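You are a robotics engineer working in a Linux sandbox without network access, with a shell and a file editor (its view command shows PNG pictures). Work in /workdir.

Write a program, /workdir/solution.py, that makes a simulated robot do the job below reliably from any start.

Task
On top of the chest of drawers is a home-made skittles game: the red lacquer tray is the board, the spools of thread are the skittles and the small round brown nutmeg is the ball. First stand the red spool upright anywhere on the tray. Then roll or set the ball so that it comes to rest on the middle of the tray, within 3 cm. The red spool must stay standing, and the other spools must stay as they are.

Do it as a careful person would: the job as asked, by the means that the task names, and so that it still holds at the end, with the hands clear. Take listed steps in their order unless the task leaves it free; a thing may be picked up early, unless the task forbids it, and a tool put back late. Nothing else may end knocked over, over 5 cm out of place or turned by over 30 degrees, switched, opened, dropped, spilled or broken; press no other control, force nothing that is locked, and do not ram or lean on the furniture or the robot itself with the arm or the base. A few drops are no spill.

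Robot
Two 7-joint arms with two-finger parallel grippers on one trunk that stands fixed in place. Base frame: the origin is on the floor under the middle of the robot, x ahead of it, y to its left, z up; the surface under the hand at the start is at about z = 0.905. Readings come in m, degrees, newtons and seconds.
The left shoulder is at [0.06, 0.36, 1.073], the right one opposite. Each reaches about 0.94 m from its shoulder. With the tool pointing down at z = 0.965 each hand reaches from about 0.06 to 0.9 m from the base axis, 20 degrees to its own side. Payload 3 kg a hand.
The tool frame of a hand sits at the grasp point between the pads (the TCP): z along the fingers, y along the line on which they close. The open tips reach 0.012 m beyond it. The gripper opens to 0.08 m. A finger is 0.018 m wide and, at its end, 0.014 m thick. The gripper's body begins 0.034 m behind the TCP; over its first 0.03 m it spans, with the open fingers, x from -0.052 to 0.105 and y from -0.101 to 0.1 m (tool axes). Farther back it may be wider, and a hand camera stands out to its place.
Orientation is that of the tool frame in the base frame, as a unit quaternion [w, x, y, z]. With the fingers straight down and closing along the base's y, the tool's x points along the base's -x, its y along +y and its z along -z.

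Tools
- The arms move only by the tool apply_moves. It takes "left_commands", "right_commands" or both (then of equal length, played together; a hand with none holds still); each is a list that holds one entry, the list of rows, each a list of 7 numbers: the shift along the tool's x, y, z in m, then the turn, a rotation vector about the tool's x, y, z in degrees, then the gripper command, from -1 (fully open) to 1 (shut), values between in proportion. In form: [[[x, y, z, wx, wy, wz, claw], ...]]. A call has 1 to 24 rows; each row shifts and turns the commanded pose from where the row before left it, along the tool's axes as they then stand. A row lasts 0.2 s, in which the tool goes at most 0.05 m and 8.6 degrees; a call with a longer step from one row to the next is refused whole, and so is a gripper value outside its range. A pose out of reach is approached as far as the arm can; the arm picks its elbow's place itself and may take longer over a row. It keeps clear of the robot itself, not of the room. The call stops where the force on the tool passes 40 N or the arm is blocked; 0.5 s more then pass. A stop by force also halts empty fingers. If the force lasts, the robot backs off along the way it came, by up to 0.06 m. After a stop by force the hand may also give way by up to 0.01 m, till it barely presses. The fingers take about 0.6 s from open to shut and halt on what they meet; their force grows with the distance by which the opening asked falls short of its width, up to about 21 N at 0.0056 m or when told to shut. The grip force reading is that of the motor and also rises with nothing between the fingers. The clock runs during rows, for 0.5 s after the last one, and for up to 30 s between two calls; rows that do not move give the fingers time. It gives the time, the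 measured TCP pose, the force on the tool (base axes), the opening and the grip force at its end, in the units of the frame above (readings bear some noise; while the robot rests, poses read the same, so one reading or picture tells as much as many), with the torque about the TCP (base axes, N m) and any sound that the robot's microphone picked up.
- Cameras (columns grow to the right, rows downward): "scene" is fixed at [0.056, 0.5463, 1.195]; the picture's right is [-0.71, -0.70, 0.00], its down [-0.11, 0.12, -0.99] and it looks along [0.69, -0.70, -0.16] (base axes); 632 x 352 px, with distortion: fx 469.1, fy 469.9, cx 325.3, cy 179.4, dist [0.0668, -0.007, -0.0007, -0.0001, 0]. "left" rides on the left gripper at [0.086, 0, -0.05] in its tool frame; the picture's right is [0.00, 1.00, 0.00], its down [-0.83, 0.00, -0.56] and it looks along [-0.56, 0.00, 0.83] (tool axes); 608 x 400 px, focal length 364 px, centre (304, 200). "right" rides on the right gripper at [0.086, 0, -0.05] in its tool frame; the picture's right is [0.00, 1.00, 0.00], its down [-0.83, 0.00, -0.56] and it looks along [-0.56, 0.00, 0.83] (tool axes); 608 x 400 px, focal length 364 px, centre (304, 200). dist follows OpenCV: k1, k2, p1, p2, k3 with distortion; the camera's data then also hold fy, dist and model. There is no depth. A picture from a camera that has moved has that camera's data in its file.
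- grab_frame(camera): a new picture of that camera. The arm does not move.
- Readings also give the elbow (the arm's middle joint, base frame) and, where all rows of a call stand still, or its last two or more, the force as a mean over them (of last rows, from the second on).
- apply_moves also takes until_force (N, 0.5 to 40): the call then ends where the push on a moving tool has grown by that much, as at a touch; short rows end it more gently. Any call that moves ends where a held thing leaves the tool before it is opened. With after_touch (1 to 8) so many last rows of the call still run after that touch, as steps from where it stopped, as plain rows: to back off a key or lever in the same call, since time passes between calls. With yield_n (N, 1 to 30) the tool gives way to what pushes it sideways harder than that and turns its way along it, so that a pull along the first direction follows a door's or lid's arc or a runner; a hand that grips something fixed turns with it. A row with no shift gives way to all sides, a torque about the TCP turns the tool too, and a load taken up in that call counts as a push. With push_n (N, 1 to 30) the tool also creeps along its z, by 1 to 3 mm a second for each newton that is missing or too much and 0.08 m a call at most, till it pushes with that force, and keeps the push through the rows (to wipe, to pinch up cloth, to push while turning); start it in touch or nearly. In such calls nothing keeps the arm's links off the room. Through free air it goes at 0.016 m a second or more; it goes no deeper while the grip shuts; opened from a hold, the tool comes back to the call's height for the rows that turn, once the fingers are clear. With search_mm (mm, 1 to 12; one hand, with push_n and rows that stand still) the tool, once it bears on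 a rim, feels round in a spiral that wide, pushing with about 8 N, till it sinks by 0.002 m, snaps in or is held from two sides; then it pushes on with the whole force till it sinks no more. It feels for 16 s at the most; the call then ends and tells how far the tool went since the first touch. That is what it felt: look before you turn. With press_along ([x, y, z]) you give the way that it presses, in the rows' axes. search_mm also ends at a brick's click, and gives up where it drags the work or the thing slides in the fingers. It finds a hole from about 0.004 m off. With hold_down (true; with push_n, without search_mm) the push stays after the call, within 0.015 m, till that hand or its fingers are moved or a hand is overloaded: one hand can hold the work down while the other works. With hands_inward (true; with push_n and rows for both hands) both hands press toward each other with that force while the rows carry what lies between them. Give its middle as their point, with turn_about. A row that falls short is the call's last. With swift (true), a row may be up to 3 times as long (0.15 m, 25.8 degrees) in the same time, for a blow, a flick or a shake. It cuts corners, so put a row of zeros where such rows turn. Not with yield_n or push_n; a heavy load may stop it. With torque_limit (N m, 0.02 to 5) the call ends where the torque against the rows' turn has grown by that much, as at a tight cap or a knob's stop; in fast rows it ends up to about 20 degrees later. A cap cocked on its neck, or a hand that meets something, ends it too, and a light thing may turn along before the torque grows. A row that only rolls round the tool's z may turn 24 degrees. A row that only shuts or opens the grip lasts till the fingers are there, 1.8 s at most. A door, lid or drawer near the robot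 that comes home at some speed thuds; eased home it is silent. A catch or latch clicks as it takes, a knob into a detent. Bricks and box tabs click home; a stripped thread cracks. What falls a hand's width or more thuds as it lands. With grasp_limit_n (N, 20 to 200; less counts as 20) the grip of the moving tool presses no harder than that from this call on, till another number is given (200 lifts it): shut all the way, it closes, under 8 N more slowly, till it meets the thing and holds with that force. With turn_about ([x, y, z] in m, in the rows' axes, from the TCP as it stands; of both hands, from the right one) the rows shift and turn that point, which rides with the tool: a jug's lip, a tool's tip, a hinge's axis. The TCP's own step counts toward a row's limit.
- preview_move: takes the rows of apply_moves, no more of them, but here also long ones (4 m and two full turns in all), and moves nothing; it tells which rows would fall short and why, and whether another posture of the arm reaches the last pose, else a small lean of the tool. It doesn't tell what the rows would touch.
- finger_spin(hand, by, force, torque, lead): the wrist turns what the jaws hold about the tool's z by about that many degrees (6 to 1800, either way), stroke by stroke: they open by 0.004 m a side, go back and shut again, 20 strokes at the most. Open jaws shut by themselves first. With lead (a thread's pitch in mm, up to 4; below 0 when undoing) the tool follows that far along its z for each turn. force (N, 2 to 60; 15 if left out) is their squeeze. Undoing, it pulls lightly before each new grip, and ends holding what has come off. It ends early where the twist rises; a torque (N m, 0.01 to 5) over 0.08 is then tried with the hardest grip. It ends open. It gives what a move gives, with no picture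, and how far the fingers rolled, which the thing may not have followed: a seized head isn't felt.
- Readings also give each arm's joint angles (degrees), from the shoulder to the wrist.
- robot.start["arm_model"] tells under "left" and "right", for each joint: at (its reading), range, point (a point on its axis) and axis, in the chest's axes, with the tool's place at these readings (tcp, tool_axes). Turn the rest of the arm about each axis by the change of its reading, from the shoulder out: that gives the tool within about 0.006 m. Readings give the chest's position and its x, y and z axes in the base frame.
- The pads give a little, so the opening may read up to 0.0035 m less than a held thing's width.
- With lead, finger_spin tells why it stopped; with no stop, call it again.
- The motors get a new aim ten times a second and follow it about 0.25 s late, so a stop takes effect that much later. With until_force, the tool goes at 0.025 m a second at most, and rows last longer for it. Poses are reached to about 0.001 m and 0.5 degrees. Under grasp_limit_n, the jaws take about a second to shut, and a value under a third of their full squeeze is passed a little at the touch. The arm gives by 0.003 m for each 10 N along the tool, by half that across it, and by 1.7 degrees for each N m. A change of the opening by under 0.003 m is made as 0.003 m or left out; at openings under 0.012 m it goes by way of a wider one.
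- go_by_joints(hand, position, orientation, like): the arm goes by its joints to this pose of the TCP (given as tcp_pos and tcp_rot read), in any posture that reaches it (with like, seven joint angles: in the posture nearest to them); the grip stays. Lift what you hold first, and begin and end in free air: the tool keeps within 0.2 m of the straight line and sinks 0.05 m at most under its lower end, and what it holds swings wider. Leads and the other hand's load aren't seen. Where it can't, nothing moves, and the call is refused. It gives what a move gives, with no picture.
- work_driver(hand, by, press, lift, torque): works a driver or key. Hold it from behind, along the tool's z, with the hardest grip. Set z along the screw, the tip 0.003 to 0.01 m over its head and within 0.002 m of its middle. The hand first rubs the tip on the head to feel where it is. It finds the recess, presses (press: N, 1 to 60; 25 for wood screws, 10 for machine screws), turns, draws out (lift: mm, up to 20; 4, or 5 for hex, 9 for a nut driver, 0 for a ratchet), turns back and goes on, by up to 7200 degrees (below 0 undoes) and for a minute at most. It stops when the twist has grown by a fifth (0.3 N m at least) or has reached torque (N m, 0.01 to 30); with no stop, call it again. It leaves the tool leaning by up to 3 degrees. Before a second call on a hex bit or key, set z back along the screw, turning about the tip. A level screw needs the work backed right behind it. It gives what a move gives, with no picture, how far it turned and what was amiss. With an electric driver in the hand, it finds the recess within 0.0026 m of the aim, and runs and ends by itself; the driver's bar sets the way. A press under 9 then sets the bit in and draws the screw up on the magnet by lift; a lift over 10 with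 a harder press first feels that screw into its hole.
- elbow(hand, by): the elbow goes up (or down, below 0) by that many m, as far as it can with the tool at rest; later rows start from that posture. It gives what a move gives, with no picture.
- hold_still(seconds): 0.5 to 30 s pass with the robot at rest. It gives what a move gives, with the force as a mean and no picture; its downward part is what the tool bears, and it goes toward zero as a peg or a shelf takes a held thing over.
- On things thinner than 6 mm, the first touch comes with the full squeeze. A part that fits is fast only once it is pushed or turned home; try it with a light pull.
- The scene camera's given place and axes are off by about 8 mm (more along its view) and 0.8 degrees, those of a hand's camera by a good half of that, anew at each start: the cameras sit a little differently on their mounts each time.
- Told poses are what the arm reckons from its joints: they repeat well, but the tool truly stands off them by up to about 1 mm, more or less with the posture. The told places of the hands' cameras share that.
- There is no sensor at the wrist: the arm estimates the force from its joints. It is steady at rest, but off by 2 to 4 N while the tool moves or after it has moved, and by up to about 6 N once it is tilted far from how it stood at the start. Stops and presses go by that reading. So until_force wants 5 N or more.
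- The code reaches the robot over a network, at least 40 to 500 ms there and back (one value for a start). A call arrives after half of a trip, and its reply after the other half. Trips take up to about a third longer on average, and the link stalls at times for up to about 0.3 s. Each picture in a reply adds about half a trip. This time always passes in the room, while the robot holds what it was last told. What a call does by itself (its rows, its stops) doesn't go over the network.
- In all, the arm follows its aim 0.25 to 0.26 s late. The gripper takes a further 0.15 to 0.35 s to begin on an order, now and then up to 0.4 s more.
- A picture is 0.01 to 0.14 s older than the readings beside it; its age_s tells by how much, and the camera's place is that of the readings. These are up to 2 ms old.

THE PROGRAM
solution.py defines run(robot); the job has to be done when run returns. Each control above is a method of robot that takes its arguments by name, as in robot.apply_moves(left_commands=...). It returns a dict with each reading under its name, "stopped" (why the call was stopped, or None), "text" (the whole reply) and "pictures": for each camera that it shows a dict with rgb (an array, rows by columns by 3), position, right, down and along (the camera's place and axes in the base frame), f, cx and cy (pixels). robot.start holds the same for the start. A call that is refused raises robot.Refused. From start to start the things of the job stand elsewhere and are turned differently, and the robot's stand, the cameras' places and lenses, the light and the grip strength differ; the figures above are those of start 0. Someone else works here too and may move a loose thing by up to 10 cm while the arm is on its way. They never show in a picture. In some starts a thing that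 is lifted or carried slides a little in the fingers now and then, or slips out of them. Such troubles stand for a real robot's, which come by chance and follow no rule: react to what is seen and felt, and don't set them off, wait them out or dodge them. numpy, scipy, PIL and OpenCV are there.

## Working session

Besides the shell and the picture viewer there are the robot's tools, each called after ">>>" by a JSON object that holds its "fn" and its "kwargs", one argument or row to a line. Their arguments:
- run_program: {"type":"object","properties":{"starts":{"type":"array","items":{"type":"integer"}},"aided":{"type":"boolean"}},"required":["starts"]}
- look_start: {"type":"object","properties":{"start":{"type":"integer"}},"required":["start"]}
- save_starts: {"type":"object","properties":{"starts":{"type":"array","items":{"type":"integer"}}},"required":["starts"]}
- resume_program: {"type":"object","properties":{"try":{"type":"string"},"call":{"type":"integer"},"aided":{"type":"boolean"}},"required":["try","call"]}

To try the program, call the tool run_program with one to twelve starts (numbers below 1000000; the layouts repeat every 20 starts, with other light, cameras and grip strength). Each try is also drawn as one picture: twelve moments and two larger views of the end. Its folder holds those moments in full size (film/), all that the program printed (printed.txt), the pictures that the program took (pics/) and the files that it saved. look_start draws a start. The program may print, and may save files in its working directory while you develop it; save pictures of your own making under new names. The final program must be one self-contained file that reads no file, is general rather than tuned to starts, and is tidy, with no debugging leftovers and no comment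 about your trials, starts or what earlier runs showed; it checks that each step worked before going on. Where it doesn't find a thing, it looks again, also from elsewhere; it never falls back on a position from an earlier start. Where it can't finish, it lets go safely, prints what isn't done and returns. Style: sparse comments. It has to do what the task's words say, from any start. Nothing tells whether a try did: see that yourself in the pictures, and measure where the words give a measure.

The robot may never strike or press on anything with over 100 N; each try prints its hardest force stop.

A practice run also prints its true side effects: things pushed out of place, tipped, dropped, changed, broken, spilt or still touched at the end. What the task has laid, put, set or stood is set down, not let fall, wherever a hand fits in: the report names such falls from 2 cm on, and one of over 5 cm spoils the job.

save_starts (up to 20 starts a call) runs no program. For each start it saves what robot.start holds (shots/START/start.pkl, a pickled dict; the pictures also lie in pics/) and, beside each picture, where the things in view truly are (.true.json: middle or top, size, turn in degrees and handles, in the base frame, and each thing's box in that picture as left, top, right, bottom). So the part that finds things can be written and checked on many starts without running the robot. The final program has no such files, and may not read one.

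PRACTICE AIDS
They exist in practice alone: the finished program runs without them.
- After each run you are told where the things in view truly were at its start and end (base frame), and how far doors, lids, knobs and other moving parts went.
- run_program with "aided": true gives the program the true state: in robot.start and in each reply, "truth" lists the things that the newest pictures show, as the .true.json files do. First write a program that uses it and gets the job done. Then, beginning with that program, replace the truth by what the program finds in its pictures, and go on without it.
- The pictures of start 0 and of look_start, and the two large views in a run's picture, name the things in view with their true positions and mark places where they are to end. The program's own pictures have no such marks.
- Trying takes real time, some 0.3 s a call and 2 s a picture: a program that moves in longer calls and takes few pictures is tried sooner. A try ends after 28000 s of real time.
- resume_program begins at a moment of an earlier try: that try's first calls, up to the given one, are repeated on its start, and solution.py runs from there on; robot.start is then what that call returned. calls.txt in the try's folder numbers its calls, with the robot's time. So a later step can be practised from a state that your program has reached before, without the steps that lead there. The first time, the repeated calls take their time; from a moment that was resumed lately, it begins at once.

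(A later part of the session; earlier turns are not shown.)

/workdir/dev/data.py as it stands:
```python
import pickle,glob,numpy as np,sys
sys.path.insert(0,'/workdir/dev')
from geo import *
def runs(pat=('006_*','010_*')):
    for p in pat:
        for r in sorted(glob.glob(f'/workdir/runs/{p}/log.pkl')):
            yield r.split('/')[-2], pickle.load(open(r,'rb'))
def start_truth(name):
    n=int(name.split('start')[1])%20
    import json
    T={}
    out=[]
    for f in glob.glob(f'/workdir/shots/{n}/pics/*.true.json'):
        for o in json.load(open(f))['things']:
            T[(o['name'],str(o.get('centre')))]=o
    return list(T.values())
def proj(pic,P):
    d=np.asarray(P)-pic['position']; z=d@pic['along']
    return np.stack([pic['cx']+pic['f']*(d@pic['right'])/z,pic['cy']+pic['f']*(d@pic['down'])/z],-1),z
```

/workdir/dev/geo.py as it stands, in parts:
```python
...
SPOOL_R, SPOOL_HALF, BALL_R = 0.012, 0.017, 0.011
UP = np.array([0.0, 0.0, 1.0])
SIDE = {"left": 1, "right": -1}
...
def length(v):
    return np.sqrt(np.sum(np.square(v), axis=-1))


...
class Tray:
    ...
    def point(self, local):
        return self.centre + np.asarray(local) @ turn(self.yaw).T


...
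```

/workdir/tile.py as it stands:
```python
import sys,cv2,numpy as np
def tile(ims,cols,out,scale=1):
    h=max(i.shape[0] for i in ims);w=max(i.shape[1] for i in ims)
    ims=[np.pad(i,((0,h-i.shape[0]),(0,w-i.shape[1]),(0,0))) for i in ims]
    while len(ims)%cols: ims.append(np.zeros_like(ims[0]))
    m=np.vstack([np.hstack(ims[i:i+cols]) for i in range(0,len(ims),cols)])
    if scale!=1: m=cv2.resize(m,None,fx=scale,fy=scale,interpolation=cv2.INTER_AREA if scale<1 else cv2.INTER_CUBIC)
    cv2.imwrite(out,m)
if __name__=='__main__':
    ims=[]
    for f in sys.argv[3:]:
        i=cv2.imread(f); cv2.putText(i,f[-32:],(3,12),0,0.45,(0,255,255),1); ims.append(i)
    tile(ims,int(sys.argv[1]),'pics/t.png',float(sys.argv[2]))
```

View /workdir/pics/t.png

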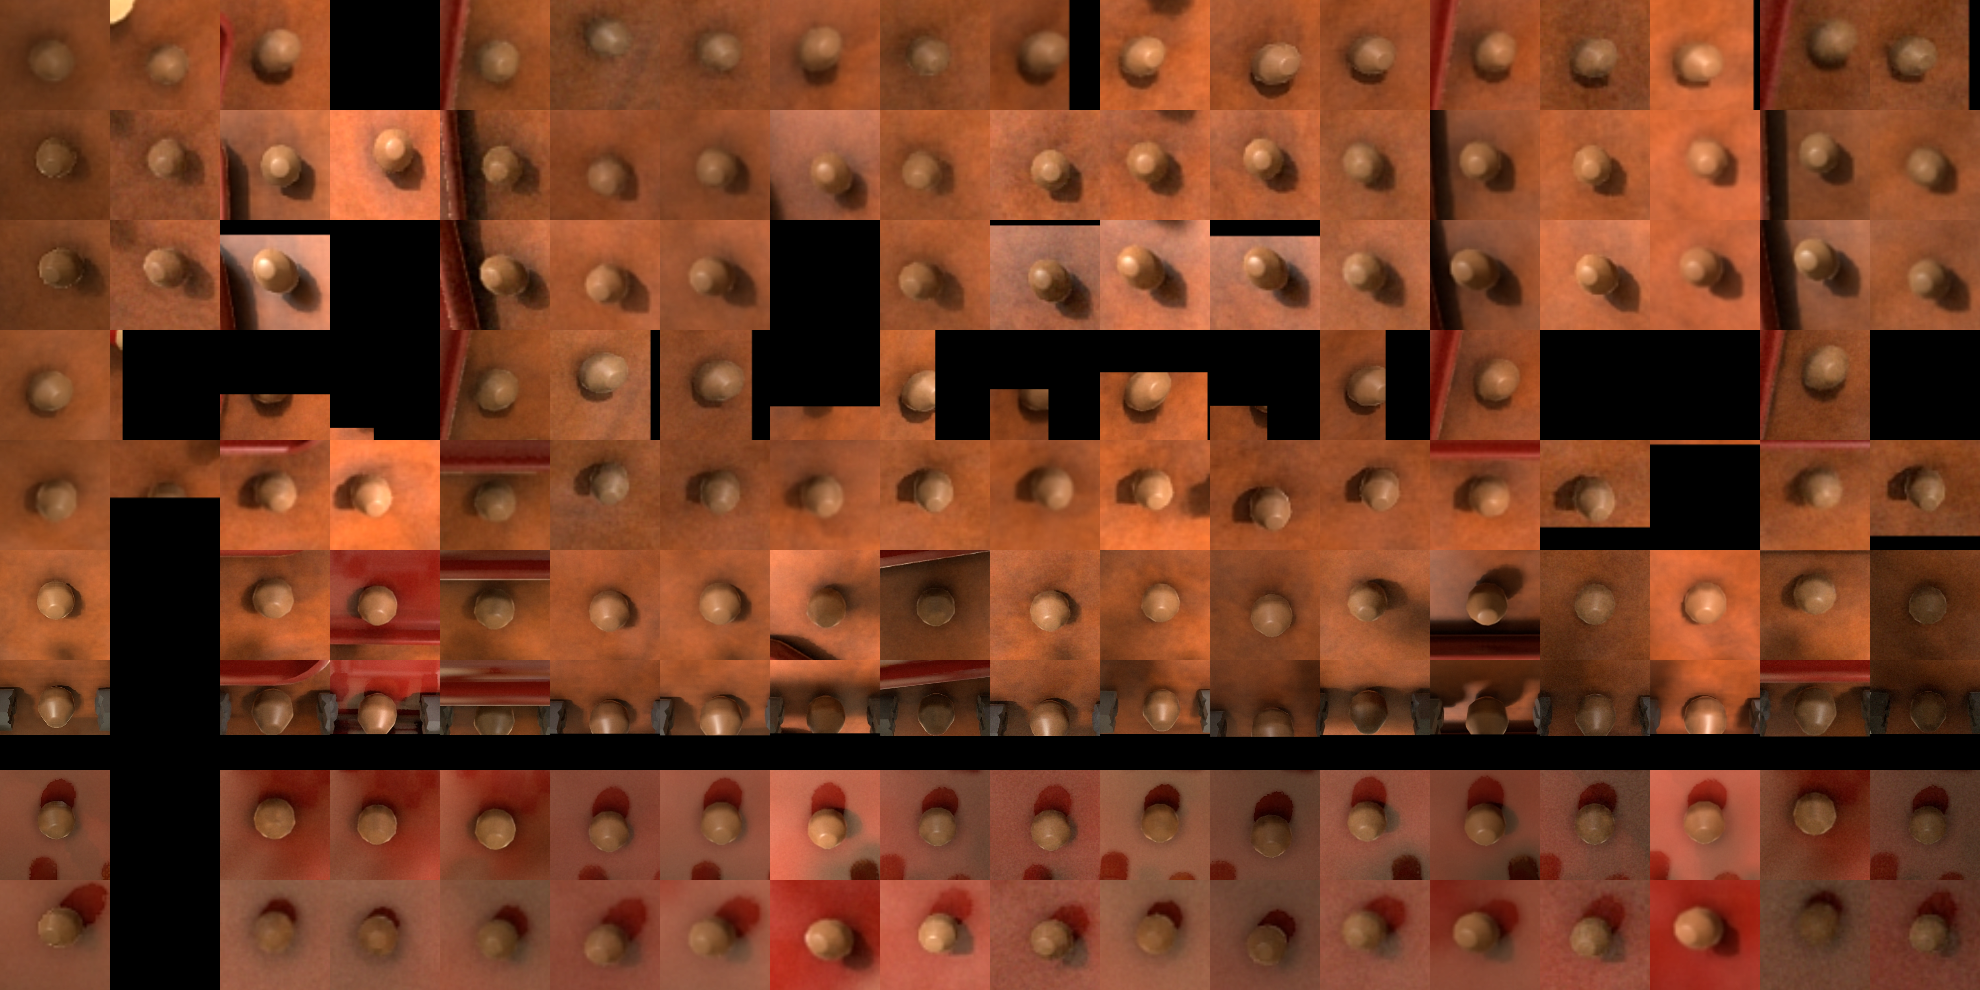

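```bash
cd /workdir && cat > hue.py <<'E'
import sys; sys.path.insert(0,'dev')
from data import *
import tile
D=dict(runs())
ims=[]
for spec in sys.argv[1:]:
    n,t=spec.split(':'); L=[v for k,v in D.items() if k.endswith('start'+n)][0]
    l=[l for l in L if l['tag']==t][-1]
    im=cv2.GaussianBlur(l['pic']['rgb'].astype(np.float32),(0,0),1.2)
    R,G,B=im[...,0],im[...,1],im[...,2]
    hue=np.degrees(np.arctan2(np.sqrt(3)*(G-B),2*R-G-B))
    sat=1-im.min(-1)/(im.max(-1)+1)
    ims+= [l['pic']['rgb'][:,:,::-1].copy(), cv2.applyColorMap(np.clip(hue/50*255,0,255).astype(np.uint8),cv2.COLORMAP_TURBO), cv2.applyColorMap(np.clip(sat*255,0,255).astype(np.uint8),cv2.COLORMAP_TURBO)]
tile.tile(ims,3,'pics/t.png',0.9)
E
python3 hue.py 25:L1 36:ball_hover 28:L2 35:end
```

```text
(no output)
```

View /workdir/pics/t.png

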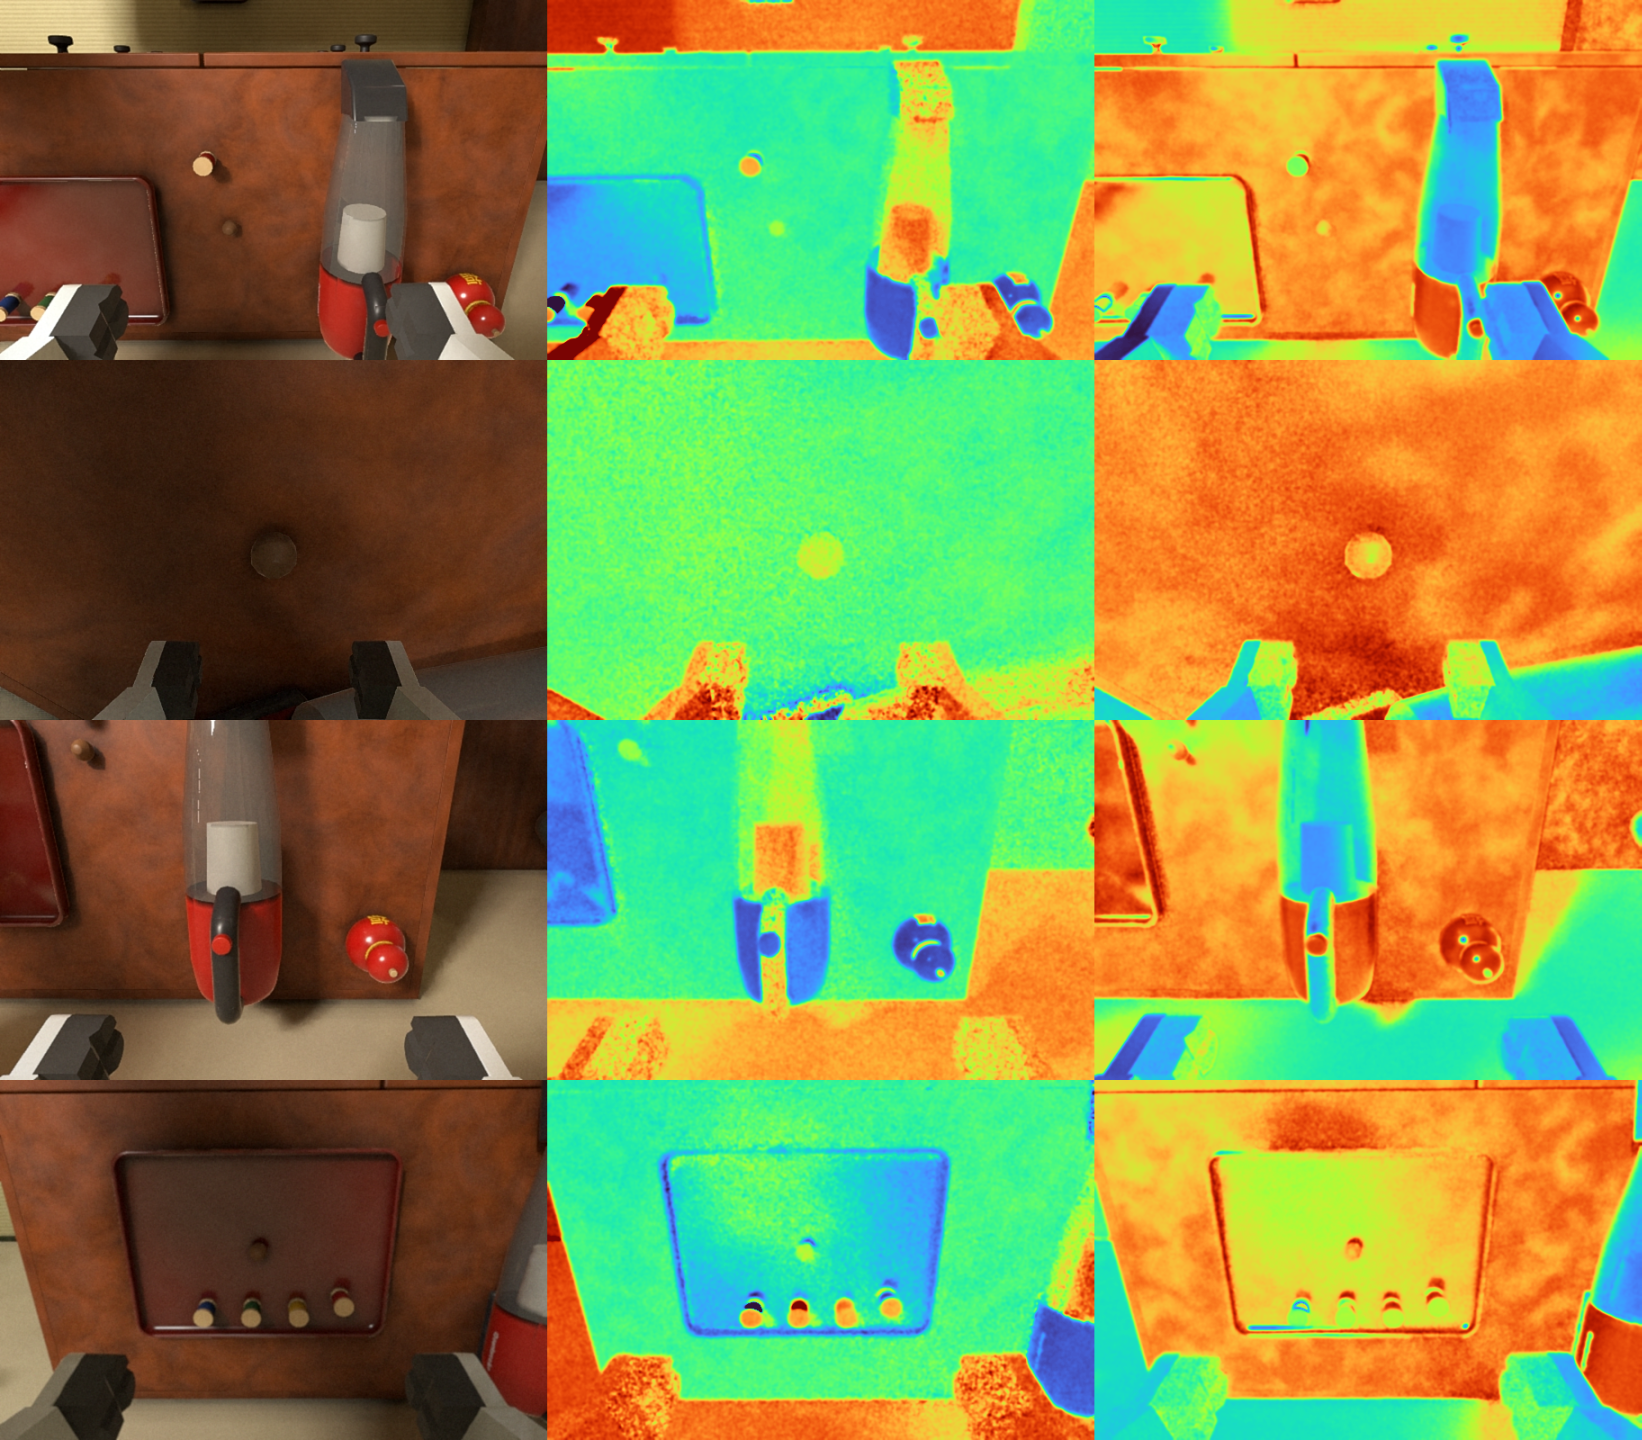

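```bash
cd /workdir && cat > dev/see.py <<'E'
from geo import *


# ---------------------------------------------------------------- seeing

MOUNT_SPREAD = np.array([0.004, 0.004, 0.005, 0.008, 0.008, 0.008])
AROUND = np.stack([f(np.arange(20) * np.pi / 10) for f in (np.cos, np.sin)], -1)


def ramp(x, zero, one):
    return np.clip((x - zero) / (one - zero), 0, 1)


def unit(v):
    return v / length(v)[..., None]


def lattice(centre, half, step):
    xs, ys = (np.arange(-h, h + step / 2, step) for h in np.broadcast_to(half, 2))
    return np.stack(np.meshgrid(xs, ys, indexing="ij"), -1) + centre[:2]


def at_height(xy, z):
    return np.concatenate([xy, np.broadcast_to(z, xy.shape[:-1])[..., None]], -1)


class Camera:
    """What is learnt about a hand's camera: how it sits on its mount, and the hue of the wood in it."""

    def __init__(self):
        self.error = np.zeros(6)
        self.wood = None


class View:
    def __init__(self, camera, picture):
        self.camera = camera
        self.told = np.array(picture["position"], float)
        self.axes = np.array([picture[k] for k in ("right", "down", "along")], float).T
        self.f, self.middle = picture["f"], np.array([picture["cx"], picture["cy"]]) - 0.5
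        rgb = np.asarray(picture["rgb"], np.float32)
        self.light = np.log(cv2.GaussianBlur(rgb[..., 1], (0, 0), 0.7) + 6)
        rgb = cv2.GaussianBlur(rgb, (0, 0), 1.1)
        r, g, b = np.moveaxis(rgb, -1, 0)
        hue = np.degrees(np.arctan2(3 ** 0.5 * (g - b), 2 * r - g - b)).astype(np.float32)
        self.saturation = 1 - (rgb.min(-1) + 1) / (rgb.max(-1) + 1)
        if camera.wood is None:
            camera.wood = float(np.median(hue[(hue > 12) & (hue < 30) & (self.saturation > 0.55)]))
        self.hue = hue - camera.wood

    def frame(self, error=None):
        error = self.camera.error if error is None else error
        return self.told + self.axes @ error[:3], self.axes @ Rotation.from_rotvec(error[3:]).as_matrix()

    @property
    def eye(self):
        return self.frame()[0]

    def project(self, points, error=None):
        eye, axes = self.frame(error)
        p = (points - eye) @ axes
        return self.f * p[..., :2] / np.maximum(p[..., 2:], 1e-3) + self.middle

    def meet(self, pixels, z, error=None):
        """Where the rays of these pixels meet the level z."""
        eye, axes = self.frame(error)
        rays = at_height((pixels - self.middle) / self.f, 1.0) @ axes.T
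        return eye + rays * ((z - eye[2]) / np.minimum(rays[..., 2], -1e-3))[..., None]

    def sample(self, image, points):
        """The image's values where it shows these points; NaN outside it."""
        pixels = self.project(points)
        return ndimage.map_coordinates(image, [pixels[..., 1], pixels[..., 0]], order=1, cval=np.nan)
E
cat > dev/t_stats.py <<'E'
from data import *
from see import *
import warnings; warnings.simplefilter('ignore')
ring3=at_height(AROUND,0.0)
def top_edge(v,c,w):
    d=v.sample(v.light,c[...,None,:]+ring3*(SPOOL_R-w))-v.sample(v.light,c[...,None,:]+ring3*(SPOOL_R+w))
    return np.nan_to_num(np.clip(d/0.3,-1,1)).mean(-1)+0.2*np.nan_to_num(d).mean(-1)
ERR={}
for name,L in runs():
    cams={h:Camera() for h in SIDE}; obs={h:[] for h in SIDE}
    for l in L:
        v=View(cams[l['cam']],l['pic'])
        if not(l['tag'] in('R1','R2','R3','L1','L2','end') or l['tag'].endswith(('hover','after','overview'))): continue
        for n in('red','blue','green','yellow'):
            top=l['things'][n]+UP*SPOOL_HALF
            uv=v.project(top)
            if not(20<uv[0]<588 and 20<uv[1]<380): continue
            g=at_height(lattice(top,0.016,0.001),top[2]).reshape(-1,3); s=top_edge(v,g,0.002); c=g[s.argmax()]
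            g=at_height(lattice(c,0.0015,0.0002),top[2]).reshape(-1,3); s=top_edge(v,g,0.0012); c=g[s.argmax()]
            if s.max()>0.85: obs[l['cam']].append((v,v.project(c),top,l['tag'],n))
    for h in SIDE:
        if not obs[h]: continue
        f=lambda e: np.concatenate([(v.meet(uv,t[2],e)-t)[:2]/0.0007 for v,uv,t,*_ in obs[h]]+[e/MOUNT_SPREAD])
        r=least_squares(f,np.zeros(6),x_scale=MOUNT_SPREAD,loss='soft_l1'); e=r.x
        res=r.fun[:-6]*0.7
        print(name,h,len(obs[h]),'wood %.1f'%cams[h].wood,(e[:3]*1000).round(1),np.degrees(e[3:]).round(2),'rms %.2f max %.1f'%(res.std(),abs(res).max()))
        ERR[name,h]=e
pickle.dump(ERR,open('/workdir/dev/err.pkl','wb'))
E
cd dev && time python3 t_stats.py
```

```text
006_start0 left 11 wood 20.4 [-0.5  3.3 -6.5] [ 0.19  0.06 -0.13] rms 0.42 max 1.4
006_start0 right 11 wood 20.2 [-1.3 -3.8 -4.2] [0.12 0.1  0.09] rms 0.42 max 1.3
006_start1 left 1 wood 18.7 [-1.2  2.  -0.5] [-0.17 -0.13 -0.07] rms 0.04 max 0.0
006_start1 right 19 wood 19.3 [-2.2 -6.8 -0.8] [-0.11  0.03  0.04] rms 0.51 max 1.3
006_start11 left 5 wood 19.6 [-2.6 -2.9 10.5] [ 0.05 -0.14 -0.26] rms 0.30 max 0.6
006_start11 right 25 wood 18.3 [0.9 4.7 2.7] [ 0.57 -0.03  0.09] rms 0.62 max 2.5
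006_start19 left 5 wood 17.9 [-3.   4.   6.9] [-0.08  0.04 -0.68] rms 0.16 max 0.3
006_start19 right 33 wood 17.6 [ 3.6 -0.4 -2.1] [ 0.02  0.1  -0.7 ] rms 0.45 max 1.4
006_start2 left 4 wood 19.8 [-4.5  0.2  0.8] [ 0.13 -0.04 -0.  ] rms 0.19 max 0.3
006_start2 right 25 wood 20.1 [ 1.1 -2.2  0.3] [ 0.21 -0.3   0.14] rms 0.38 max 1.3
006_start6 left 12 wood 18.2 [-2.2 -2.6  2.4] [ 0.48 -0.08 -0.22] rms 0.36 max 0.9
006_start6 right 10 wood 20.2 [ 2.8  2.6 -5.1] [-0.28 -0.62  0.71] rms 0.71 max 1.7
010_start23 left 13 wood 19.0 [-2.9  1.   7.8] [0.32 0.01 0.08] rms 0.46 max 0.9
010_start23 right 11 wood 19.3 [-1.8 -0.5  2. ] [-0.21  0.09  0.08] rms 0.64 max 1.9
010_start24 left 17 wood 18.6 [-0.5 -0.3 -0.5] [ 0.63 -0.04 -0.59] rms 0.88 max 4.5
010_start24 right 12 wood 18.5 [ 1.3 -0.4  3.1] [-0.08  0.26  0.38] rms 0.48 max 1.3
010_start25 left 2 wood 19.1 [ 3.5 -1.8  0.8] [0.11 0.29 0.26] rms 0.08 max 0.1
010_start25 right 23 wood 19.6 [-1.5 -0.6 -5.3] [0.09 0.16 0.09] rms 0.55 max 1.4
010_start27 left 18 wood 19.0 [-1.6 -3.5  1.7] [-0.04 -0.31  0.26] rms 0.37 max 1.0
010_start27 right 12 wood 18.9 [-5.9 -1.  -5.3] [-0.16  0.22  0.43] rms 0.42 max 1.1
010_start28 left 3 wood 18.5 [ 0.5 -0.1  7.2] [ 0.08  0.39 -0.03] rms 0.25 max 0.4
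010_start28 right 28 wood 18.7 [-3.   0.1 -7.1] [0.02 0.41 0.31] rms 0.51 max 2.2
010_start29 left 4 wood 18.8 [-1.4  2.9 -0.9] [-0.1   0.26 -0.24] rms 0.39 max 0.8
010_start29 right 23 wood 18.4 [-4.  -5.3  6.2] [0.13 0.23 0.01] rms 0.32 max 0.7
010_start30 left 14 wood 19.2 [ 3.9  2.7 -0.8] [ 0.31  0.25 -0.27] rms 0.30 max 0.8
010_start30 right 10 wood 18.4 [-2.9 -1.3 -5.6] [-0.2  -0.01 -0.27] rms 0.37 max 1.3
010_start32 left 18 wood 19.0 [-0.7 -0.5  6.9] [-0.32  0.23  0.21] rms 0.41 max 1.3
010_start32 right 12 wood 18.0 [-4.6  0.4  6.6] [-0.06  0.3   0.16] rms 0.25 max 0.5
010_start33 left 2 wood 19.0 [ 0.7 -0.6 -2.9] [ 0.02  0.08 -0.48] rms 0.11 max 0.2
010_start33 right 19 wood 19.4 [-0.5  1.4  2.4] [ 0.44  0.17 -0.04] rms 0.41 max 1.1
010_start34 left 15 wood 17.4 [0.7 0.  6.7] [-0.33 -0.17 -0.07] rms 0.35 max 0.6
010_start34 right 15 wood 18.4 [ 3.2 -2.9 -2.2] [ 0.16 -0.11  0.03] rms 0.33 max 0.9
010_start35 left 5 wood 20.1 [-1.4  1.6  4.8] [-0.58 -0.11 -0.27] rms 0.41 max 1.1
010_start35 right 25 wood 19.2 [1.8 5.6 6.5] [ 0.01 -0.64  0.3 ] rms 0.32 max 0.9
010_start36 left 4 wood 19.7 [-0.1 -1.6 -4. ] [ 0.11 -0.18 -0.04] rms 0.25 max 0.5
010_start36 right 28 wood 20.0 [-1.2 -1.2 -8.6] [0.06 0.01 0.15] rms 0.47 max 1.2
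real	0m12.244s
user	0m12.166s
sys	0m0.204s
```

```bash
cd /workdir/dev && cat > t_stats2.py <<'E'
from data import *
from see import *
import warnings; warnings.simplefilter('ignore')
from collections import defaultdict
ERR=pickle.load(open('err.pkl','rb')); S=defaultdict(list)
ring3=at_height(AROUND,0.0)
for name,L in runs():
    cams={h:Camera() for h in SIDE}
    for h in SIDE: cams[h].error=ERR[name,h]
    T=start_truth(name); tray=Tray(np.array([o for o in T if o['name']=='lacquer serving tray'][0]['centre'][:2]),0)
    vac=[o for o in T if o['name']=='hand vacuum'][0]['centre']
    for l in L:
        v=View(cams[l['cam']],l['pic'])
        if not(l['tag'] in('R1','R2','R3','L1','L2','end') or l['tag'].endswith(('hover','after','overview'))): continue
        def add(k,P):
            uv=v.project(P)
            if uv[...,1].max()>300 or uv.min()<2 or uv[...,0].max()>605: return
            S[k].append([np.median(v.sample(i,P)) for i in (v.hue,v.saturation,v.light-np.median(v.light))])
        for n in('red','blue','green','yellow'):
            c=l['things'][n]; add('top',c+UP*SPOOL_HALF+ring3*0.006)
            d=v.eye-c; t=unit(d*[1,1,0])
            if length(d[:2])/d[2]>0.35:
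                add(n,c+t*0.0113+np.array([-.008,-.004,0])[:,None]*UP); add('lowflange',(c+t*0.012-0.0155*UP)[None])
        c=l['things']['ball']; r=unit(v.eye-c); e1=unit(np.cross(r,[1,0,0.01])); e2=np.cross(r,e1); ring=AROUND@np.array([e1,e2])
        k='tray' if c[2]>0.919 else 'wood'
        add('ball_'+k,c+ring*0.007); add('ballout_'+k,c+ring*0.015)
        uv=v.project(c)
        if 30<uv[0]<580 and 30<uv[1]<280:
            d=v.sample(v.hue,c+ring*0.008)-v.sample(v.hue,c+ring*0.0135)
            S['con_'+k].append([np.median(d),np.quantile(d,0.15),np.clip(d/4,-1,1).mean()])
        for s in (-1,1):
            add('rim',at_height(tray.point([[x,s*0.161] for x in(-.05,0,.05)]),0.923))
            add('rim',at_height(tray.point([[s*.116,x] for x in(-.12,.12,.1)]),0.923))
        add('floor',at_height(tray.point([[-.04,.0],[-.04,0.02]]),0.91))
        if l['tag'] in('R1','L1','end'): add('wall',np.array([[vac[0]+0.25,y,0.905] for y in(-.1,0,.1)]))
        if l['tag'] in('L1','L2'):
            add('cup',np.array([[vac[0]+x,vac[1]-0.032,0.955] for x in(-.08,-.05,0)])); add('body',np.array([[vac[0]+x,vac[1]-0.04,0.965] for x in(.06,.08,0.1)]))
np.set_printoptions(suppress=True,linewidth=200,precision=2)
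for k,a in S.items():
    a=np.array(a); print(f'{k:14}{len(a):4}',*[np.nanquantile(a[:,i],[0,.02,.5,.98,1]) for i in range(3)])
E
time python3 t_stats2.py
```

```text
top            413 [12.   13.36 15.82 19.7  23.79] [0.35 0.38 0.47 0.57 0.6 ] [0.47 0.55 0.96 1.29 1.31]
red            130 [-17.56 -17.27 -14.61  -6.93  -3.55] [0.6  0.74 0.86 0.95 0.96] [-1.93 -1.85 -0.95 -0.46 -0.04]
lowflange      433 [-6.97 -3.66  4.72 12.26 16.37] [0.43 0.46 0.58 0.76 0.82] [-1.01 -0.75  0.04  0.6   1.07]
ball_wood      110 [4.24 4.6  5.77 7.09 7.52] [0.53 0.57 0.61 0.67 0.72] [-0.39 -0.34  0.14  0.29  0.39]
ballout_wood   103 [-2.79 -2.11  0.55  1.56  2.95] [0.49 0.57 0.72 0.77 0.8 ] [-0.87 -0.53 -0.14  0.13  0.22]
con_wood       101 [3.41 3.49 4.98 7.36 8.56] [1.55 2.03 3.99 5.73 7.01] [0.7  0.83 0.98 1.   1.  ]
rim            272 [-15.14 -13.88 -10.58  -3.41  -2.1 ] [0.32 0.5  0.7  0.84 0.92] [-1.36 -1.12 -0.49  0.02  0.65]
floor          141 [-13.69 -12.96  -5.59   1.84   2.21] [0.45 0.5  0.6  0.87 0.91] [-1.33 -1.14 -0.1   0.18  0.24]
yellow         115 [11.14 12.37 18.47 20.61 22.27] [0.68 0.78 0.88 0.96 0.97] [-0.56 -0.49  0.17  0.68  0.87]
cup             32 [-0.45 -0.22  3.19  7.49  7.97] [0.23 0.24 0.31 0.36 0.37] [0.27 0.28 0.37 0.48 0.51]
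body            35 [-15.73 -15.54 -14.19 -10.78 -10.48] [0.45 0.56 0.82 0.86 0.87] [-0.47 -0.46 -0.32 -0.12 -0.  ]
blue            78 [-157.34 -156.78 -149.68 -123.25 -110.2 ] [0.21 0.25 0.56 0.67 0.69] [-1.51 -1.47 -0.69 -0.19  0.2 ]
green           80 [50.89 54.02 69.8  91.23 97.29] [0.44 0.45 0.55 0.71 0.74] [-1.07 -0.93 -0.27  0.18  0.4 ]
ball_tray       36 [4.5  4.84 5.96 6.94 7.05] [0.56 0.58 0.63 0.69 0.69] [-0.31 -0.29  0.08  0.42  0.43]
ballout_tray    36 [-12.52 -12.01  -6.25  -0.96  -0.47] [0.55 0.55 0.61 0.84 0.85] [-1.03 -0.9  -0.21  0.19  0.2 ]
con_tray        34 [ 6.61  6.61 11.95 16.21 17.04] [ 3.51  4.13  8.61 14.52 14.91] [0.87 0.89 1.   1.   1.  ]
real	0m12.523s
user	0m12.581s
sys	0m0.120s
```

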